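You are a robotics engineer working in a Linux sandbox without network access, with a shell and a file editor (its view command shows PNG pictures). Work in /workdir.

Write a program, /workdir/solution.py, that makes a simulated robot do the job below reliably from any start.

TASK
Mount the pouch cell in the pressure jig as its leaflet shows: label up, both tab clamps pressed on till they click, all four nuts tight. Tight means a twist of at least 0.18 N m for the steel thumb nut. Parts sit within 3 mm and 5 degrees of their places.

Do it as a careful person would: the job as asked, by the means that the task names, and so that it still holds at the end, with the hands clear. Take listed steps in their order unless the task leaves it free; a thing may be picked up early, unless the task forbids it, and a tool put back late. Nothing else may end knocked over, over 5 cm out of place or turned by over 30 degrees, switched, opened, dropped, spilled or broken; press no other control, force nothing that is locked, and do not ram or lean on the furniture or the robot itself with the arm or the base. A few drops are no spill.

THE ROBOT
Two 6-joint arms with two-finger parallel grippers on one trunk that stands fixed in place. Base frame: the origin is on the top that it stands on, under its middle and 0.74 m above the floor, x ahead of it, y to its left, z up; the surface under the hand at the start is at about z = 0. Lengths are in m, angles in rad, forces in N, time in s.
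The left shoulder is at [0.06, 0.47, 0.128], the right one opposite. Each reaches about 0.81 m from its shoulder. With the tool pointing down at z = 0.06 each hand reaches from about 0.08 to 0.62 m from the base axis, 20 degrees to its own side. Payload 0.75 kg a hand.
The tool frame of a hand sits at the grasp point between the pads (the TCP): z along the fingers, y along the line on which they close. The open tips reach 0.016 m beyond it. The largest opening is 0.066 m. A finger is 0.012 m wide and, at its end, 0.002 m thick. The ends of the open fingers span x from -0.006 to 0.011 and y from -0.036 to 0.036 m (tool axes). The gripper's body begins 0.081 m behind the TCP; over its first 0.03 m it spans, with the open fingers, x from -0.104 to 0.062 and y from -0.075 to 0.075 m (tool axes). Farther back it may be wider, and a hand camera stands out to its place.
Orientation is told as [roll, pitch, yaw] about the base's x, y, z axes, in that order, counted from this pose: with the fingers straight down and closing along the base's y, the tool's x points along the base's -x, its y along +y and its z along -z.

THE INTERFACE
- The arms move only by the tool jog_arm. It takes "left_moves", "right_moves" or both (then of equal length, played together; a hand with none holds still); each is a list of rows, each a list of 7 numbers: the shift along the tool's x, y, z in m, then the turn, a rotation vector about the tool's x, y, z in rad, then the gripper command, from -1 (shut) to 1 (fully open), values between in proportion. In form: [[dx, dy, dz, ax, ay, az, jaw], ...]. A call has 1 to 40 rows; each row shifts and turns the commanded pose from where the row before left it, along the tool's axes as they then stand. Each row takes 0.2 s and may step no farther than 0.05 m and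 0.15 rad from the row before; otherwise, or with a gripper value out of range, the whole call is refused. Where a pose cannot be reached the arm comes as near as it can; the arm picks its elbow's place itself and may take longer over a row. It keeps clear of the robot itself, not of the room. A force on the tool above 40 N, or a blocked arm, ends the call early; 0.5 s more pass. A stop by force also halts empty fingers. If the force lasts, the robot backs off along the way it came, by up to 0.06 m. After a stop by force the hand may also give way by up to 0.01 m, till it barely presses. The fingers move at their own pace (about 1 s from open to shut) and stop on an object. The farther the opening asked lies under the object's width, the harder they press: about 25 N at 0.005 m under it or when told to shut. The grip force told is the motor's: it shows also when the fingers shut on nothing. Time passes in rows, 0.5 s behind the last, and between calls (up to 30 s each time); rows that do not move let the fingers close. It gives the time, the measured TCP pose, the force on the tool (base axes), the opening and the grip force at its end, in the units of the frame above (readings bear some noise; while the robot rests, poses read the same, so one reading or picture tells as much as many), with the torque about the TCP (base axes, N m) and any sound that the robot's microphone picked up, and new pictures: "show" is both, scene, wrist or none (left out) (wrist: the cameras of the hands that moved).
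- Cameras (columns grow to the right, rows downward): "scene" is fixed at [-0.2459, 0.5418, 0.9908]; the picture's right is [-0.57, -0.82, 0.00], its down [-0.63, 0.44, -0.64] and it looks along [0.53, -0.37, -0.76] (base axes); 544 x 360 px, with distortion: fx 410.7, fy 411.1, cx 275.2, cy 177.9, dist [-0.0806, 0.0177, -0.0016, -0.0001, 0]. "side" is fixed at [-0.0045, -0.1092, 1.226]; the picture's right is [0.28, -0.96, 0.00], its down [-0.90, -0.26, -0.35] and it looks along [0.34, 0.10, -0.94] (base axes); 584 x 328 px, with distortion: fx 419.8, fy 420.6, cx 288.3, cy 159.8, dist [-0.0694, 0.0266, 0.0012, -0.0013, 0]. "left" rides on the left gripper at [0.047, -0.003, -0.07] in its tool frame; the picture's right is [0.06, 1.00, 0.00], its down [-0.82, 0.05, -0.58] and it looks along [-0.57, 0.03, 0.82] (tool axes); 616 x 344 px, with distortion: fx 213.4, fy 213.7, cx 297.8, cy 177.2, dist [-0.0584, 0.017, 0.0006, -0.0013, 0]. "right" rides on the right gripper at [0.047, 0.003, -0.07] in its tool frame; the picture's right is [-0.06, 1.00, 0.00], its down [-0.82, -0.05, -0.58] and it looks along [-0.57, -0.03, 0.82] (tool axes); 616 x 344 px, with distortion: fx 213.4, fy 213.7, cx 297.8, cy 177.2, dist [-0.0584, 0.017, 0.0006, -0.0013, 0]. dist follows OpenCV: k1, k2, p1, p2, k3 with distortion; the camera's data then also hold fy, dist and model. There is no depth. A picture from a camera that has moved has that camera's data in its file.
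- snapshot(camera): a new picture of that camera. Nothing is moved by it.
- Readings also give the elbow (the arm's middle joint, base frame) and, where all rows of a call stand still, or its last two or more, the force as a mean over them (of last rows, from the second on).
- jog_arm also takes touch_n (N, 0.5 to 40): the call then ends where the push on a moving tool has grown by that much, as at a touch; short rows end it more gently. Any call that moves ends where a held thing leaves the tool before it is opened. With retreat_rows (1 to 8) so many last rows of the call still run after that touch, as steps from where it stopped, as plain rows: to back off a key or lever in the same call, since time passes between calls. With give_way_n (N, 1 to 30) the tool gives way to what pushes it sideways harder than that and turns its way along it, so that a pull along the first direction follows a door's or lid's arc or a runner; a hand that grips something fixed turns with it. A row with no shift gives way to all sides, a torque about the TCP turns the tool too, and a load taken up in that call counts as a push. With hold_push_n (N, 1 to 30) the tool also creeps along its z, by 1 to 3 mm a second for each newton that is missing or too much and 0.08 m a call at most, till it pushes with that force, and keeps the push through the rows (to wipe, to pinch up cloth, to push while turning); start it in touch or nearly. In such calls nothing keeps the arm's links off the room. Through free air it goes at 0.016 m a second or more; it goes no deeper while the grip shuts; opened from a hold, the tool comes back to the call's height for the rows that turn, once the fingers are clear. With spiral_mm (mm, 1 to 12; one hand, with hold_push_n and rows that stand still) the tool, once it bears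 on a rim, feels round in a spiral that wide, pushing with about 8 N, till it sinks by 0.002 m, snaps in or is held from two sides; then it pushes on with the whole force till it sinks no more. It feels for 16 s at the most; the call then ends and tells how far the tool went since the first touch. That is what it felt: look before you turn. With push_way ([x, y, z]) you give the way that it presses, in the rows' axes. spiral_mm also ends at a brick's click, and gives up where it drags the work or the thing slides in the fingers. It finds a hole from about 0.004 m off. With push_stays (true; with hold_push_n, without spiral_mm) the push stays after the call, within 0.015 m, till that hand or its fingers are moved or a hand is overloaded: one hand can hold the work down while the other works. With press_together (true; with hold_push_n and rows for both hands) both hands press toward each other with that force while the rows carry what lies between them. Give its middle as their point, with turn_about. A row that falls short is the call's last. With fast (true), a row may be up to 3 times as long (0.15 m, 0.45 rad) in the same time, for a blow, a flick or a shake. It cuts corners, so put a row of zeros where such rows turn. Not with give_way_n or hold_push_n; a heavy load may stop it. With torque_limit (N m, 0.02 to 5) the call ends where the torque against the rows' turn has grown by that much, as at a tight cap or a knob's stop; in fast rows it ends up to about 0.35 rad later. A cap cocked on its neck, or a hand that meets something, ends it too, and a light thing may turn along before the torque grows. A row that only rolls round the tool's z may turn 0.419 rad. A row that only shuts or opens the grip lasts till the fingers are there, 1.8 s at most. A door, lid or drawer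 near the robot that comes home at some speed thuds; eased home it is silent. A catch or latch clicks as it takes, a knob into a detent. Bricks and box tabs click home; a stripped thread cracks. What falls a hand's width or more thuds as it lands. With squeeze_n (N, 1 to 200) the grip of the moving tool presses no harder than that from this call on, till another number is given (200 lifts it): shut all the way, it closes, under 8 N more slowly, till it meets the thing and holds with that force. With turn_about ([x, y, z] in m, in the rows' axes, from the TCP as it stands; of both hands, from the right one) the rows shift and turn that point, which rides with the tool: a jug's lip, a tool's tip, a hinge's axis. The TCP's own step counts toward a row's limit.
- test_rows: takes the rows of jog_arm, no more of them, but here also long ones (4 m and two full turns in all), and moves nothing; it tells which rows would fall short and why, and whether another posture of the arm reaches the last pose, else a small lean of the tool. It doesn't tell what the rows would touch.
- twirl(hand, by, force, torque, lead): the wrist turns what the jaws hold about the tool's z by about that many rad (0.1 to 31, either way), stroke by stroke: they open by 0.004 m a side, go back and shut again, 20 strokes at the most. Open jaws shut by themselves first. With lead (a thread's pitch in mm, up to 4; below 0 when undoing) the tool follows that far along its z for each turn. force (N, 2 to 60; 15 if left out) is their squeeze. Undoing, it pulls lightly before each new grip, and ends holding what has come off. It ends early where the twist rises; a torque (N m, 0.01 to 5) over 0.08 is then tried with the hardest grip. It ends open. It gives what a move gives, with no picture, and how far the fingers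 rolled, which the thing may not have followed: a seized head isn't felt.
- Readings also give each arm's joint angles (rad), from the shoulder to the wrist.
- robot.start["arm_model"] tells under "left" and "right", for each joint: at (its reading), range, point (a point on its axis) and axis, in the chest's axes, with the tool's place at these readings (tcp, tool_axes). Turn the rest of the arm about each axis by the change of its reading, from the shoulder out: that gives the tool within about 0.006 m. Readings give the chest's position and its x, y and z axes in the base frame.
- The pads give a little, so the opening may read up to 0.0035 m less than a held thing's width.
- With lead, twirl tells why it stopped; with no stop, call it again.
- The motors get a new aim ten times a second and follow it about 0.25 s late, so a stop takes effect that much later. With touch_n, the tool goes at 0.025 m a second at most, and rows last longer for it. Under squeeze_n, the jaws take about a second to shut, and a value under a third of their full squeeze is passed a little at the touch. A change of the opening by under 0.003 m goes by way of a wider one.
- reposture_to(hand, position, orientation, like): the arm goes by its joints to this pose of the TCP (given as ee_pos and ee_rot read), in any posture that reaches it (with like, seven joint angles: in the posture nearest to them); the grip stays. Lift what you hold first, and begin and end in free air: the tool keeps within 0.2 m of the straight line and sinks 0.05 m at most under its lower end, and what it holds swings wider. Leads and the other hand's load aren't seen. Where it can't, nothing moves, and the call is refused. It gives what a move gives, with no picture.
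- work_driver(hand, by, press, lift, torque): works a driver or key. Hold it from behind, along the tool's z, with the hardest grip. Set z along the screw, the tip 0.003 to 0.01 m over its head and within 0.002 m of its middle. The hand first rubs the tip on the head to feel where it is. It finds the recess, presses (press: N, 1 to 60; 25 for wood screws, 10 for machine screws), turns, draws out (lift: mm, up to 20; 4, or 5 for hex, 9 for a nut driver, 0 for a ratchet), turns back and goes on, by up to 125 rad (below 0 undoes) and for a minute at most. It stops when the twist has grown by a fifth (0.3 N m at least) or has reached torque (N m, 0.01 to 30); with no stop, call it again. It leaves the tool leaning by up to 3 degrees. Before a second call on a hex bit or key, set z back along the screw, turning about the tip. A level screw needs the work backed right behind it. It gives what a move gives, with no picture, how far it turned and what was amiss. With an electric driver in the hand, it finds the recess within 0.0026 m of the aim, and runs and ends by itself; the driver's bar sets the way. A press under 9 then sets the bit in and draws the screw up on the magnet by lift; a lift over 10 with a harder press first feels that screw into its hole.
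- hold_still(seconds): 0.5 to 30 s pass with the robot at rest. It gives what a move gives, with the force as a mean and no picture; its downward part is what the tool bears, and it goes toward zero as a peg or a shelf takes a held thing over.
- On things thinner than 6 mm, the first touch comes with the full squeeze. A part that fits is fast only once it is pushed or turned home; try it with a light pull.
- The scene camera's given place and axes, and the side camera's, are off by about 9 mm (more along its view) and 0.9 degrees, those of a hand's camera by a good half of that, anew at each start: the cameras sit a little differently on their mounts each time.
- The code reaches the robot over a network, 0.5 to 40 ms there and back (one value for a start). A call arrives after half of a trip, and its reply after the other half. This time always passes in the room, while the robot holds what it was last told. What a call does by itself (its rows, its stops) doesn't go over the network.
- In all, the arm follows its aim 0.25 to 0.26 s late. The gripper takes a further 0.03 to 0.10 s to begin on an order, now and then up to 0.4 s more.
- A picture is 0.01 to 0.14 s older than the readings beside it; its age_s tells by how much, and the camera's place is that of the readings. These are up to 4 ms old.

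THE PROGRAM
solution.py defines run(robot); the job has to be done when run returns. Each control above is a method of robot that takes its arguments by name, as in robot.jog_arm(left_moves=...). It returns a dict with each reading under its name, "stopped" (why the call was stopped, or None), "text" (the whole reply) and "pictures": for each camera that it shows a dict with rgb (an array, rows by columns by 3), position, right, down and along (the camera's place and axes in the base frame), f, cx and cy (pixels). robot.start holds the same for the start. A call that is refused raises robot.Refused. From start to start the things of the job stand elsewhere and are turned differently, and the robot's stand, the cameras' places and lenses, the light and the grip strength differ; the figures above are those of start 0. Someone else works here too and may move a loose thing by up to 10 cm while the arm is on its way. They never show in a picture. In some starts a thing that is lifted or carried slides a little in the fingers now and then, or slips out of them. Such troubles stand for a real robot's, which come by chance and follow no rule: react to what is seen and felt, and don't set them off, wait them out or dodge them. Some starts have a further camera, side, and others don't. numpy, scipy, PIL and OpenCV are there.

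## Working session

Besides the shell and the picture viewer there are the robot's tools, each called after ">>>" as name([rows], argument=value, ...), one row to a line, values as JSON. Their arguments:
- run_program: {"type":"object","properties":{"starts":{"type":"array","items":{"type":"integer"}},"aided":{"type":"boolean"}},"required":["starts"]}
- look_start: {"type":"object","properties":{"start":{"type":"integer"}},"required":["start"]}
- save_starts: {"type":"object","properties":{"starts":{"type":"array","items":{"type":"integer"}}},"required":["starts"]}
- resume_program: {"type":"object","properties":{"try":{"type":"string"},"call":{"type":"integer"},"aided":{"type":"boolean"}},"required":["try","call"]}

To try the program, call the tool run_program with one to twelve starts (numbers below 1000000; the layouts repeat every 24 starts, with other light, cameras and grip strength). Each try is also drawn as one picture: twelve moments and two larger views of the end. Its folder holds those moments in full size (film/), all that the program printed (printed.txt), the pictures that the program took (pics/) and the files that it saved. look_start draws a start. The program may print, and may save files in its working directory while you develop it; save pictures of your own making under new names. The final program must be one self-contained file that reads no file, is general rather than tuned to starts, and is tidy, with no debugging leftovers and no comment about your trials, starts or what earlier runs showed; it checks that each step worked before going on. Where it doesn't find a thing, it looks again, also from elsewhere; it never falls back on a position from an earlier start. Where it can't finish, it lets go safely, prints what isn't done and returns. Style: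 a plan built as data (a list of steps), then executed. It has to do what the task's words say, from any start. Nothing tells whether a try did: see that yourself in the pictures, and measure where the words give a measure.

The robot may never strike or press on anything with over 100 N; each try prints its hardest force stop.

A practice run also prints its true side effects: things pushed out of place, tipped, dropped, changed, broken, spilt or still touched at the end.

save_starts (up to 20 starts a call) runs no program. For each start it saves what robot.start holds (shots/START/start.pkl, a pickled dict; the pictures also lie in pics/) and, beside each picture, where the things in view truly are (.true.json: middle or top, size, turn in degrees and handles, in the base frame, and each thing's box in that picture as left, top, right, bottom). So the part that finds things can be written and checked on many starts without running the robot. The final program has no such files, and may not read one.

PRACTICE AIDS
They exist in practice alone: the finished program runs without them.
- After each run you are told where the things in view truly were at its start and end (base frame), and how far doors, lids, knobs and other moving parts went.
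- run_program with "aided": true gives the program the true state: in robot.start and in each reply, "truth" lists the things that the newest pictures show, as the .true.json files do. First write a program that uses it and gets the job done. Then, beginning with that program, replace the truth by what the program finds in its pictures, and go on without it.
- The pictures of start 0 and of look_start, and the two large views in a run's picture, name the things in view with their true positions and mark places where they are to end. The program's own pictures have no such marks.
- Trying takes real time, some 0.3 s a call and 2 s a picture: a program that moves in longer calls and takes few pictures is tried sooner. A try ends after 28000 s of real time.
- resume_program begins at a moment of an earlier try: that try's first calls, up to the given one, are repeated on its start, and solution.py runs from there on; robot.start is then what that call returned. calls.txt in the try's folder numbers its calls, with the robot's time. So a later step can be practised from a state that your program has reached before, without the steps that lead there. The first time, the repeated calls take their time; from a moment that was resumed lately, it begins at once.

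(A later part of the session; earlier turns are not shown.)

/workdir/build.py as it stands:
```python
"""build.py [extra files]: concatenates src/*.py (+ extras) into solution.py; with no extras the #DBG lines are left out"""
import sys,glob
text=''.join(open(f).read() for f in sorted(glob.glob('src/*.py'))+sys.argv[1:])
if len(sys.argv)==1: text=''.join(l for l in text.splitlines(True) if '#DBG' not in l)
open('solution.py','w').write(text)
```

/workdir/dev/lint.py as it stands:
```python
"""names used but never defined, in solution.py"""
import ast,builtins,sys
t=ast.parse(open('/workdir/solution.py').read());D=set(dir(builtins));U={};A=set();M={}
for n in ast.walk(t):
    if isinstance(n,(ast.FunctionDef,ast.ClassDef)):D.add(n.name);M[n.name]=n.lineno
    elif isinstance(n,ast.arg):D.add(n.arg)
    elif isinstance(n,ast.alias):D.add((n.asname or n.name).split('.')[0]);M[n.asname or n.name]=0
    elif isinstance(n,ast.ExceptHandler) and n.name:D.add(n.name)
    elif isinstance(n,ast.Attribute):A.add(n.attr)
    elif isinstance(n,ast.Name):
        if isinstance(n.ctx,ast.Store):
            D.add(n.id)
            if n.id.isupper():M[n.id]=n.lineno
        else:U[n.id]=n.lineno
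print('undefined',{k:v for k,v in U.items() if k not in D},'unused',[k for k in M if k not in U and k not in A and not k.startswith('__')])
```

```bash
cd /workdir; grep -v "^   turn\|^   grip\|^   back\|^   nut" runs/043*/log.txt | cut -c1-200 | head -90
```

```text
== screw on nut 3 [837] 1405.7 09:16
 inspect thumb nut [373.6 127.7  10.8] moved [-0.  -0.1 -0.1] lean 0 score 0.70 [843]
 plan None (4.5, 20)
  confirm [ 0.1 -0.5  0.1] 0.66
  confirm [ 0.  -0.2 -0.1] 0.64
   settle 0.7 [ 0.1 -0.1  0.4] bias [-0.3 -0.3 -0.5]
  closed 27.0 25.6N
  hold [-0.8 -0.3  0.5] [ 1.  -0.6 -0. ] 0.53/0.53 n20 open 27.0 [852]
  hold [-0.6 -0.2  0.6] [-0.2 -0.9 -0. ] 0.58/0.58 n1 open 27.0 [854]
 inspect thumb nut [488.9 270.1  10.4] moved [-0.4  0.3 -1.1] lean 0 score 0.68 [864]
 plan None (3.0, 40)
  confirm [ 0.2 -0.1  0.1] 0.69
  confirm [0.1 0.  0.2] 0.63
   settle 1.1 [ 0.1 -0.7 -0. ] bias [ 0.2  0.5 -1.6]
  closed 25.2 25.0N
  hold [-0.3  0.2 -0.4] [ 1.1  2.2 -0. ] 0.53/0.53 n20 open 25.2 [876]
  hold [-0.2 -0.4 -0.5] [-3.4 -0.8 -0. ] 0.57/0.57 n1 open 25.2 [878]
 inspect thumb nut [494.4 268.8  17.9] moved [ 4.  -0.4 -3.7] lean 90 score 0.31 [888]
 plan None (1.5, 35)
  confirm [-0.8  0.5 -0. ] 0.44
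  confirm [ 0.2  0.  -0. ] 0.54
   settle 0.8 [ 0.8  0.2 -0. ] bias [ 0.3 -0.4 -0.2]
  closed 25.2 25.3N
  hold [-0.1  0.3 -0.6] [-2.7 -0.9  0. ] 0.53/0.53 n20 open 25.2 [898]
  hold [-0.1  0.4  0. ] [-0.3  0.7  0. ] 0.52/0.52 n20 open 25.2 [900]
 inspect thumb nut [487.5 274.2  14.1] moved [-2.8  4.4 -6.2] lean 0 score 0.74 [910]
 plan 0.1 None
  confirm [-0.4  0.1  0.1] 0.73
  confirm [0.3 0.  0. ] 0.66
   settle 0.7 [-0.1  0.4  0.4] bias [-0.  -0.  -0.9]
  closed 25.1 25.8N
  hold [0.  0.4 0.6] [ 2.2  0.4 -0. ] 0.64/0.64 n1 open 25.1 [919]
  hold [-0.  -0.   0.1] [ 0.2  0.1 -0. ] 0.62/0.62 n1 open 25.1 [921]
  bare 0.54
  jig [-0.5  0.1 -0. ] [ 0.   0.  -0.1] 0.45 0.45 0.45
  post [-0.4 -0.5 -0. ] 0.70 [921]
  hold [ 0.2 -0.3  0.3] [-0.6 -0.1  0. ] 0.71/0.71 n1 open 25.0 [923]
   settle 0.8 [ 0.1 -0.4  0.5] bias [ 0.2  1.1 -1. ]
   enter [0. 0.] [-0.  -0.   1.4] [-1.0, -0.7, -0.3]
  jig [ 0.5 -0.2  0. ] [0. 0. 0.] 0.46 0.46 0.46
  jig [-0.2  0.1 -0. ] [ 0.   0.  -0.1] 0.48 0.48 0.48
  jig [ 0.  -0.3 -0. ] [-0.   0.   0.1] 0.46 0.46 0.46
  jig [0.  0.2 0. ] [ 0.   0.  -0.1] 0.48 0.48 0.48
  jig [-0.  -0.1 -0. ] [-0.  0.  0.] 0.47 0.47 0.47
  jig [-0.3  0.   0. ] [-0.  0. -0.] 0.46 0.46 0.46
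== screw on nut 4 [955] 1640.4 09:21
 inspect thumb nut [158.9  32.4   8.8] moved [-0.2 -0.2  0.1] lean 0 score 0.65 [961]
 plan 0.1 None
  confirm [0.1 0.2 0. ] 0.61
  confirm [ 0.  -0.2  0.1] 0.55
   settle 0.7 [ 0.1  0.1 -0.7] bias [-0.   0.3 -0.5]
  closed 27.2 25.5N
  hold [-0.2 -0.2  0.2] [-0.8  0.6  0. ] 0.70/0.70 n1 open 27.2 [970]
  hold [0.2 0.1 0.1] [ 1.9 -1.9 -0. ] 0.65/0.65 n1 open 27.2 [972]
  bare 0.77
  jig [ 0.2 -0.1 -0. ] [-0. -0. -0.] 0.51 0.51 0.51
  post [-0.8 -0.8 -0. ] 0.69 [972]
  hold [ 0.  -0.   0.1] [ 0.1 -0.3 -0. ] 0.65/0.65 n1 open 27.2 [974]
   settle 0.8 [-0.1  0.3  0.3] bias [ 0.1  0.2 -0.6]
   enter [0. 0.] [0.1 0.  0.7] [-5.4, 3.9, -4.4]
  jig [0.1 0.2 0. ] [-0.  -0.   0.5] 0.46 0.46 0.46
  jig [-0.2  0.3  0. ] [-0.   0.   0.1] 0.49 0.49 0.49
  jig [ 0.2 -0.1  0. ] [-0.  0.  0.] 0.46 0.46 0.46
  jig [-0.2  0.1  0. ] [-0.  0. -0.] 0.46 0.46 0.46
  jig [0.  0.1 0. ] [-0.  0. -0.] 0.46 0.46 0.46
  jig [ 0.1 -0.3  0. ] [-0.   0.   0.1] 0.45 0.45 0.45
== ALL DONE [1006] 1748.0 09:24
```

```bash
cd /workdir && python build.py && python dev/lint.py; awk 'length>120' solution.py | head; wc -l solution.py; grep -n "DBG" solution.py | head
```

```text
undefined {} unused []
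2212 solution.py
```

```bash
cd /workdir && sed -n 1,520p solution.py
```

```text
"""Mounts the pouch cell in the pressure jig with the left arm.

The hand camera first surveys the table, which also tells the errors of the arm's readings. Each part is then found by
fitting its shape to close pictures, measured again in the fingers, mounted, and checked on its seat. The steps are
listed in build_plan at the end of the file.
"""
import functools
import itertools
import re
from dataclasses import dataclass

import cv2
import numpy as np
from scipy.spatial import cKDTree
from scipy.spatial.transform import Rotation

cv2.setNumThreads(1)

MM = 0.001
DEG = np.pi / 180
HAND = "left"
UP = np.array([0.0, 0.0, 1.0])


class Trouble(Exception):
    """An attempt did not work; the message says what was seen or felt."""


# ---------------------------------------------------------------- geometry

def rot(vector):
    return Rotation.from_rotvec(vector).as_matrix()


def rotvec(matrix):
    return Rotation.from_matrix(matrix).as_rotvec()


def about(axis, angle):
    """Rotation about the x (0), y (1) or z (2) axis."""
    i, j = (axis + 1) % 3, (axis + 2) % 3
    matrix = np.eye(3)
    matrix[i, i] = matrix[j, j] = np.cos(angle)
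    matrix[j, i] = np.sin(angle)
    matrix[i, j] = -matrix[j, i]
    return matrix


def frame(position=(0, 0, 0), rotation=None):
    pose = np.eye(4)
    pose[:3, 3] = position
    if rotation is not None:
        pose[:3, :3] = rotation
    return pose


def turned(yaw):
    return frame(rotation=about(2, yaw))


def inverse(pose):
    return frame(-pose[:3, :3].T @ pose[:3, 3], pose[:3, :3].T)


def carry(pose, points):
    return np.asarray(points) @ pose[:3, :3].T + pose[:3, 3]


def twist(vector):
    """Pose from a shift and a rotation vector."""
    return frame(vector[:3], rot(vector[3:]))


def untwist(pose):
    return np.r_[pose[:3, 3], rotvec(pose[:3, :3])]


def shifted(pose, offset):
    return frame(pose[:3, 3] + offset, pose[:3, :3])


def between(start, goal, share):
    """The pose a share of the way along the straight line from one pose to another."""
    return start @ twist(share * untwist(inverse(start) @ goal))


def length(vectors):
    return np.linalg.norm(vectors, axis=-1)


def unit(vectors):
    return vectors / np.maximum(length(vectors), 1e-12)[..., None]


def wrap(angle):
    return (angle + np.pi) % (2 * np.pi) - np.pi


def heading(pose):
    return np.arctan2(pose[1, 0], pose[0, 0])


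def lean(pose):
    """Angle between a pose's z axis and the vertical, whichever way up."""
    return np.arccos(min(1.0, abs(pose[2, 2])))


def pointing_down(position, yaw, pitch=0.0, roll=0.0):
    """Tool pose whose camera faces `yaw`; a positive pitch swings the tips that way."""
    return frame(position, about(2, yaw) @ about(0, roll) @ about(1, np.pi - pitch))


class Kinematics:
    """The arm as a waist, two links and a spherical wrist."""

    JOINTS = [0, 1, 3, 4, 5, 6]

    def __init__(self, start):
        model = start["arm_model"][HAND]
        points, axes, at, self.limits = (
            np.array(model[key])[self.JOINTS] for key in ("point", "axis", "at", "range"))
        self.sense = np.sign(axes[0, 2])
        self.shoulder = points[1] + start["chest position"]
        upper = about(2, -self.sense * at[0]) @ (points[2] - points[1])
        self.crank = np.arctan2(upper[0], upper[2]) - at[1]
        self.upper = length(upper)
        self.fore = length(points[4] - points[2])
        self.hand = length(model["tcp"] - points[4])

    def forward(self, q):
        waist = about(2, self.sense * q[0])
        fore = waist @ about(1, q[1] + q[2])
        tool = fore @ about(2, self.sense * q[3]) @ about(1, q[4]) @ about(2, self.sense * q[5])
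        upper = waist @ about(1, q[1] + self.crank)
        reach = self.upper * upper[:, 2] + self.fore * fore[:, 2] + self.hand * tool[:, 2]
        return frame(self.shoulder + reach, tool)

    def solve(self, pose, margin=0.12):
        """Joint angles for a tool pose, elbow up, or None if it is out of reach."""
        wrist = pose[:3, 3] - self.hand * pose[:3, 2] - self.shoulder
        cosine = (wrist @ wrist - self.upper ** 2 - self.fore ** 2) / (2 * self.upper * self.fore)
        if abs(cosine) > np.cos(0.1 + 1.7 * margin):
            return None
        bend = np.arccos(cosine)
        swing = np.arctan2(np.hypot(*wrist[:2]), wrist[2]) - np.arctan2(
            self.fore * np.sin(bend), self.upper + self.fore * cosine)
        waist = np.arctan2(wrist[1], wrist[0])
        rest = (about(2, waist) @ about(1, swing + bend)).T @ pose[:3, :3]
        q = np.array([self.sense * waist, swing - self.crank, bend + self.crank,
                      self.sense * np.arctan2(rest[1, 2], rest[0, 2]),
                      np.arccos(np.clip(rest[2, 2], -1, 1)),
                      self.sense * np.arctan2(rest[2, 1], -rest[2, 0])])
        inside = (q > self.limits[:, 0] + margin) & (q < self.limits[:, 1] - margin)
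        return q if inside.all() and q[4] > 0.25 and abs(q[3]) < 1.6 else None

    def jacobian(self, q):
        pose = self.forward(q)
        columns = []
        for step in 1e-5 * np.eye(6):
            moved = self.forward(q + step)
            spin = moved[:3, :3] @ pose[:3, :3].T
            columns.append([*(moved - pose)[:3, 3], spin[2, 1], spin[0, 2], spin[1, 0]])
        return np.array(columns).T / 1e-5

    def read(self, reply):
        """Joint angles from a reply, sharpened by its more finely given tool pose."""
        q = np.array(reply[HAND + "_joint angles"])[self.JOINTS]
        pose = self.forward(q)
        told = Rotation.from_euler("xyz", reply[HAND + "_ee_rot"]).as_matrix() @ about(1, np.pi)
        weight = np.array([5, 5, 5, 1, 1, 1])
        miss = weight * np.r_[reply[HAND + "_ee_pos"] - pose[:3, 3], rotvec(told @ pose[:3, :3].T)]
        slope = weight[:, None] * self.jacobian(q)
        return q + np.linalg.solve(slope.T @ slope + np.eye(6), slope.T @ miss)

    def bearing(self, position):
        return np.arctan2(position[1] - self.shoulder[1], position[0] - self.shoulder[0])

    def distance(self, position):
        return length((position - self.shoulder)[..., :2])


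# ---------------------------------------------------------------- shapes

# Ranges of hue (degrees), saturation and brightness in a picture balanced on the blue mat.
ANY = (-999, 999)
MAT_RGB = np.array([73, 100, 131])
COLOURS = {
    "red": ((-25, 8.5), (0.38, 9), (35, 999)),
    "orange": ((8.5, 19), (0.48, 9), (50, 999)),
    "copper": ((13, 31), (0.25, 9), (80, 999)),
    "amber": ((30, 44), (0.35, 9), (90, 999)),
    "brass": ((22, 62), (0.25, 9), (20, 999)),
    "yellow": ((41, 53), (0.5, 9), (50, 999)),
    "mat": ((205, 216.5), (0.3, 0.55), (60, 999)),
    "blue": ((217, 240), (0.36, 9), (15, 999)),
    "black": (ANY, ANY, (-99, 68)),
    "hole": (ANY, ANY, (-99, 72)),
    "steel": (ANY, (-9, 0.32), (40, 999)),
    "metal": (ANY, (-9, 0.22), (62, 999)),
    "mirror": (ANY, ANY, ANY),
    "white": (ANY, (-9, 0.3), (135, 999)),
}


def likeness(hsv, ranges):
    """How well colours fall into a colour's ranges, from 0 to 1."""
    ranges = np.float32(ranges)
    inside = np.minimum(hsv - ranges[..., 0], ranges[..., 1] - hsv) / np.float32([5, 0.14, 40])
    return np.clip(0.5 + np.minimum(np.minimum(inside[..., 0], inside[..., 1]), inside[..., 2]), 0, 1)


@dataclass
class Piece:
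    """A convex solid or a flat mark, sampled along its edges and over its faces."""
    colour: str
    planes: np.ndarray      # bounding planes; none for a flat mark
    points: np.ndarray      # points on the edges
    tangents: np.ndarray    # the edge's direction at each point
    flanks: np.ndarray      # the normals of the two faces that meet there
    radii: np.ndarray       # not zero for a point of a cylinder's axis that stands for its side
    spots: np.ndarray       # points on the faces

    def moved(self, pose):
        turn = pose[:3, :3].T
        return Piece(self.colour, self.planes @ inverse(pose), carry(pose, self.points), self.tangents @ turn,
                     self.flanks @ turn, self.radii, carry(pose, self.spots))


def fractions(size, step):
    count = max(1, int(size / step + 0.63))
    return ((np.arange(count) + 0.5) / count)[:, None]


def face_spots(a, b, c, d):
    step = np.clip(np.sqrt(length(b - a) * length(d - a)) / 5, 2 * MM, 8 * MM)
    along, across = fractions(length(b - a), step), fractions(length(d - a), step)[:, None]
    return ((a + along * (b - a)) * (1 - across) + (d + along * (c - d)) * across).reshape(-1, 3)


def face_planes(bottom, top):
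    corners = np.vstack([bottom, bottom[:1], top[:1]])
    normals = np.vstack([unit(np.cross(np.roll(bottom, -1, 0) - bottom, top - bottom)), -UP, UP])
    return np.c_[normals, -(normals * corners).sum(1)]


def rectangle(x, y, z):
    (x0, x1), (y0, y1) = sorted(x), sorted(y)
    return MM * np.array([[x0, y0, z], [x1, y0, z], [x1, y1, z], [x0, y1, z]])


def block(colour, x, y, z, top=None):
    """A box from its ranges in mm; `top` gives other x and y ranges at the upper end."""
    bottom, top = rectangle(x, y, z[0]), rectangle(*(top or (x, y)), z[1])
    lines, flanks, faces, planes = list(zip(top, np.roll(top, -1, 0))), [(UP, -UP)] * 4, [top], np.zeros((0, 4))
    if z[1] > z[0]:
        planes = face_planes(bottom, top)
        sides = planes[:4, :3]
        lines += [*zip(bottom, np.roll(bottom, -1, 0)), *zip(bottom, top)]
        flanks = [*zip(sides, [UP] * 4), *zip(sides, [-UP] * 4), *zip(sides, np.roll(sides, 1, 0))]
        faces += [bottom, *zip(bottom, np.roll(bottom, -1, 0), np.roll(top, -1, 0), top)]
    runs = [a + fractions(length(b - a), 2 * MM + length(b - a) / 60) * (b - a) for a, b in lines]
    counts = [len(run) for run in runs]
    return Piece(colour, planes, np.vstack(runs), np.repeat([unit(b - a) for a, b in lines], counts, axis=0),
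                 np.repeat(flanks, counts, axis=0), np.zeros(sum(counts)),
                 np.vstack([face_spots(*face) for face in faces]))


def spokes(count):
    angles = np.arange(count) * 2 * np.pi / count
    return np.c_[np.cos(angles), np.sin(angles), np.zeros(count)]


def barrel(colour, centre, radius, z):
    """An upright cylinder from its middle, radius and range of height in mm."""
    rim = spokes(4 * int(3.1 + radius / 2.5))
    bottom, top, radius = MM * np.r_[centre, z[0]], MM * np.r_[centre, z[1]], MM * radius
    lid = radius * (0.3 * spokes(4) if colour == "hole" else np.vstack([0.5 * spokes(5), 0.75 * rim[::2]]))
    if z[1] == z[0]:
        return Piece(colour, np.zeros((0, 4)), top + radius * rim, np.cross(UP, rim),
                     np.array([(UP, -UP)] * len(rim)), np.zeros(len(rim)), top + lid)
    axis = bottom + fractions(length(top - bottom), 3 * MM) * (top - bottom)
    ring = radius * spokes(12)
    return Piece(colour, face_planes(bottom + ring, top + ring),
                 np.vstack([bottom + radius * rim, top + radius * rim, axis, axis]),
                 np.vstack([np.cross(UP, rim)] * 2 + [UP] * 2 * len(axis)),
                 np.array([(side, end) for end in (-UP, UP) for side in rim] + [(UP, -UP)] * 2 * len(axis)),
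                 np.repeat([0, radius, -radius], [2 * len(rim), len(axis), len(axis)]),
                 np.vstack([bottom + lid, top + lid, (axis[::2, None] + ring).reshape(-1, 3)]))


def patch(colour, x, y, z):
    return block(colour, x, y, (z, z))


def disc(colour, centre, radius, z):
    return barrel(colour, centre, radius, (z, z))


def span(middle, half):
    return middle - half, middle + half


class Shape:
    """Pieces joined to one rigid thing."""

    def __init__(self, *pieces, on_side=None):
        self.pieces, self.on_side = pieces, on_side
        for name in ("planes", "points", "tangents", "flanks", "radii"):
            setattr(self, name, np.concatenate([getattr(piece, name) for piece in pieces]))
        counts = [len(piece.points) for piece in pieces]
        self.middles = np.repeat([piece.points.mean(0) for piece in pieces], counts, axis=0)
        self.paints = np.repeat(np.float32([COLOURS[piece.colour] for piece in pieces]), counts, axis=0)
        self.firsts = np.cumsum([0] + [len(piece.planes) for piece in pieces if len(piece.planes)])[:-1]
        spots = [piece.spots[~painted_over(piece.spots, pieces[i + 1:])] for i, piece in enumerate(pieces)]
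        colours = np.repeat([piece.colour for piece in pieces], [len(group) for group in spots])
        self.spots, self.colours = np.vstack(spots)[colours != "mirror"], colours[colours != "mirror"]
        self.skin = np.vstack([self.points[self.radii == 0], *spots])
        self.middle = pieces[0].points.mean(0)
        self.top = self.skin[:, 2].max() * UP
        self.size = length(self.skin).max()

    def looks(self, pose):
        """The shape in the colours that it has at a pose: a polished face is grey only while it mirrors the ceiling."""
        return self.on_side if self.on_side and lean(pose) > 55 * DEG else self

    def heights(self, points):
        return (points @ self.planes[:, :3].T + self.planes[:, 3]).astype(np.float32)

    def distance(self, points):
        """About how far points lie outside the shape."""
        return np.maximum.reduceat(self.heights(points), self.firsts, axis=1).min(1)

    def hides(self, points, eye):
        """Whether the shape stands between each point and the eye."""
        here, there = self.heights(points) + np.float32(0.1 * MM), self.heights(eye)
        crossing = here / (here - there + np.float32(1e-12))
        enters = np.where(here > 0, np.where(there > 0, np.float32(2), crossing), 0)
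        leaves = np.where((here <= 0) & (there > 0), crossing, 1)
        return (np.maximum.reduceat(enters, self.firsts, axis=1)
                < np.minimum.reduceat(leaves, self.firsts, axis=1)).any(1)

    def outline(self, eye):
        """The edge points, with those of cylinders where the eye sees their sides."""
        toward = (eye - self.points) * [1, 1, 0]
        sine = np.clip(np.abs(self.radii) / np.maximum(length(toward), 1e-6), 0, 1)[:, None]
        toward = unit(toward)
        return (self.points + np.abs(self.radii)[:, None] * sine * toward
                + self.radii[:, None] * np.sqrt(1 - sine ** 2) * toward[:, [1, 0, 2]] * [-1, 1, 0])


def painted_over(spots, later_pieces):
    """Which spots lie under one of the flat marks among the later pieces."""
    covered = np.zeros(len(spots), bool)
    for piece in later_pieces:
        if not len(piece.planes):
            low, high = piece.points.min(0) - 0.6 * MM, piece.points.max(0) + 0.6 * MM
            covered |= ((spots > low) & (spots < high)).all(1)
    return covered


@functools.cache
def fingers(opening_mm):
    """Both fingers in the tool frame."""
    pieces = []
    for side in (-1, 1):
        tip, root = (side * (opening_mm / 2 + np.array(y)) for y in ((0, 1.2), (4.8, 25)))
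        pieces += [block("black", (-20, 19.3), root, (-38, 15.5), top=((-1, 9), tip)),
                   block("black", (-26, 21), root, (-49, -38), top=((-20, 19.3), root)),
                   block("black", (-26, 27), root, (-80, -52))]
    return Shape(*pieces)


@functools.cache
def hand(opening_mm):
    """The fingers with their rail, the camera, the bracket opposite it and the motor."""
    hulls = [block("black", span(0, 25), side * (opening_mm / 2 + np.array([3, 25])), (-48, 15.5),
                   top=((-2, 9.5), side * (opening_mm / 2 + np.array([0, 1.5])))) for side in (-1, 1)]
    return Shape(*hulls, *fingers(opening_mm).pieces[2::3], block("black", span(0, 29), span(0, 75), (-111, -78)),
                 block("black", (28, 63), span(0, 12), (-111, -64)),
                 block("black", (-108, -28), span(0, 23), (-115, -84), top=((-83, -28), span(0, 23))),
                 block("black", (-110, 45), span(0, 40), (-150, -111)), barrel("black", (0, 0), 45, (-240, -150)))


POSTS = [(-50, -30), (50, 30), (50, -30), (-50, 30)]
POST_HEIGHT = 83
MAT_TOP = 6 * MM
MAT_HALF = np.array([165, 290]) * MM
PINCH_DEPTH = 11.5 * MM
FINGERTIP = np.array([4, 0, 15.5]) * MM
WORK_AREA = (0.0, -0.18), (0.68, 0.56)


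def robot_shape(shoulder):
    """The foot of the arm and the camera pole."""
    return Shape(barrel("black", shoulder[:2] / MM, 100, (0, 5)), barrel("black", shoulder[:2] / MM, 58, (0, 180)),
                 barrel("black", (0, 0), 52, (0, 40)), barrel("black", (0, 0), 36, (0, 250)))


def mat_shape():
    return Shape(block("mat", span(0, 164.6), span(0, 289.6), (0, 6)),
                 *[block("black", span(100, 20), span(y, 16), (6, 16)) for y in (235, -220)],
                 *[barrel("steel", (-125, y), 3, (6, 21)) for y in (-110, -160, -210, -260)])


def jig_shape():
    pieces = [block("metal", span(0, 64.8), (-89.8, 44.8), (-12.5, 0)),
              block("metal", span(0, 12), (31, 39), (0, 22)), block("metal", span(0, 6), (-39, -31), (0, 22))]
    for x, y in POSTS:
        pieces += [barrel("steel", (x, y), 3.85, (0, POST_HEIGHT - 0.4)),
                   block("metal", np.sign(x) * np.array([26, 33]), np.sign(y) * np.array([17.5, 26.5]), (0, 22))]
    for side, colour in ((1, "red"), (-1, "black")):
        pieces += [block(colour, span(16 * side, 8.85), (-69.2, -50.5), (0, 11)),
                   block(colour, span(16 * side, 8.85), (-81, -69.2), (0, 14)),
                   block("brass", span(16 * side, 7.1), (-68.3, -50.8), (11, 12.2)),
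                   patch(colour, span(44 * side, 5.4), span(-70, 1.1), 0)]
    return Shape(*pieces)


def cell_shape():
    pieces = [block("metal", span(0, 24.8), span(0, 29.7), (0.8, 9.5)),
              patch("white", span(0, 22), (-10, 26), 10), patch("amber", span(0, 22), (-26, -10), 10)]
    for side, colour in ((1, "metal"), (-1, "copper")):
        pieces += [patch(colour, span(16 * side, 4.4), (-66, -36), 4.7),
                   patch("amber", span(16 * side, 5.4), (-36, -30.5), 5)]
    return Shape(*pieces)


def plate_shape(colour, knob, height):
    return Shape(block(colour, span(0, 61.9), span(0, 41.9), (0.3, 8)), barrel(knob, (0, 0), 11, (8, height - 0.4)),
                 *[disc("hole", post, 4.55, 8) for post in POSTS])


def clamp_shape(colour):
    bars = [(3.95, -3.5, 0.9), (0.9, -3.5, 3.95)] if colour == "red" else [(3.95, -2.65, 0.9)]
    return Shape(block(colour, span(0, 9.15), span(0, 12.85), (0.3, 17)),
                 block("brass", span(0, 5), (-8, -5), (-9, 0.3)),
                 *[patch("white", span(0, half_x), span(y, half_y), 18) for half_x, y, half_y in bars])


def spring_shape():
    return Shape(barrel("blue", (0, 0), 7.8, (0.3, 29.7)), *[disc("hole", (0, 0), 4.5, z) for z in (0, 30)])


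def post_tip_shape():
    return Shape(barrel("steel", (0, 0), 3.85, (72, POST_HEIGHT - 0.4)))


def nut_shape():
    """A knurled head on a narrow collar."""
    def body(colour):
        return [barrel(colour, (0, 0), 13.9, (3.8, 13.7)), barrel("mirror", (0, 0), 8.5, (0.1, 3.8))]

    holes = [disc("hole", (0, 0), 4.15, z) for z in (0, 14)]
    return Shape(*body("mirror"), *[disc("metal", (0, 0), 13.7, z) for z in (14, 3.6)], *holes,
                 on_side=Shape(*body("metal"), *[disc("mirror", (0, 0), 13.7, z) for z in (14, 3.6)], *holes))


def collar_shape():
    return Shape(disc("mirror", (0, 0), 8.5, 0))


@dataclass
class Pinch:
    """Where the fingers close on a part, in mm."""
    point: tuple
    axis: int               # the part's axis along which they close; None for any way across something round
    width: float
    ahead: float = 3.5      # where the point comes on the tool's x axis
    mounts: bool = True     # whether the part can be mounted when held so


@dataclass(eq=False)
class Kind:
    name: str
    count: int
    shape: Shape
    period: float               # the turn about its z axis after which it is the same again; 0 if round
    pinches: tuple = ()
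    ways: tuple = ((0, 0),)     # the ways it can lie, the handiest first, as (axis, degrees) from upright
    foot: float = 0.0           # how far its lowest edge is above what it stands on
    flips: bool = False         # whether it is the same upside down
    dip: float = 0.0            # it is brought to its seat tipped by this angle about its x axis

    @functools.cache
    def lying(self, axis, degrees):
        """Its pose when it lies tipped so on the origin."""
        tipped = about(axis, degrees * DEG)
        skin = self.shape.skin @ tipped.T
        return frame([*-(skin.min(0) + skin.max(0))[:2] / 2, self.foot - skin[:, 2].min()], tipped)

    def rests(self):
        """Poses on the origin for each way to lie and to be turned."""
        for axis, degrees in self.ways:
            pose = self.lying(axis, degrees)
            period = 2 * np.pi if degrees % 180 else self.period
            count = int(period * length(carry(pose, self.shape.skin)[:, :2]).max() / (8 * MM)) + 1
            for yaw in np.arange(count) * period / count:
                yield turned(yaw) @ pose

    def overturned(self, pose):
        return pose @ frame(self.shape.middle, about(0, np.pi)) @ frame(-self.shape.middle)

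    def righted(self, pose):
        """The same pose, told with the z axis upward if the kind flips and with the x axis level if it is round."""
        if self.flips and pose[2, 2] < 0:
            pose = self.overturned(pose)
        if self.period:
            return pose
        axis = pose[:3, 2]
        level = unit(np.cross(axis + 1e-9, UP))
        return (frame(carry(pose, self.shape.middle), np.c_[level, np.cross(axis, level), axis])
                @ frame(-self.shape.middle))

    def spins(self):
        """The turns about its z axis that leave it the same."""
        return [turned(yaw) for yaw in np.arange(0, 6.28, self.period or 15 * DEG)]


CLAMP_PINCHES = (Pinch((0, -3, 10), 0, 18.5), Pinch((0, 3, 10), 0, 18.5), Pinch((0, 0, 10), 1, 26.5),
                 Pinch((0, 5, 9), 2, 18), Pinch((0, -6, 4.5), 2, 27))
```

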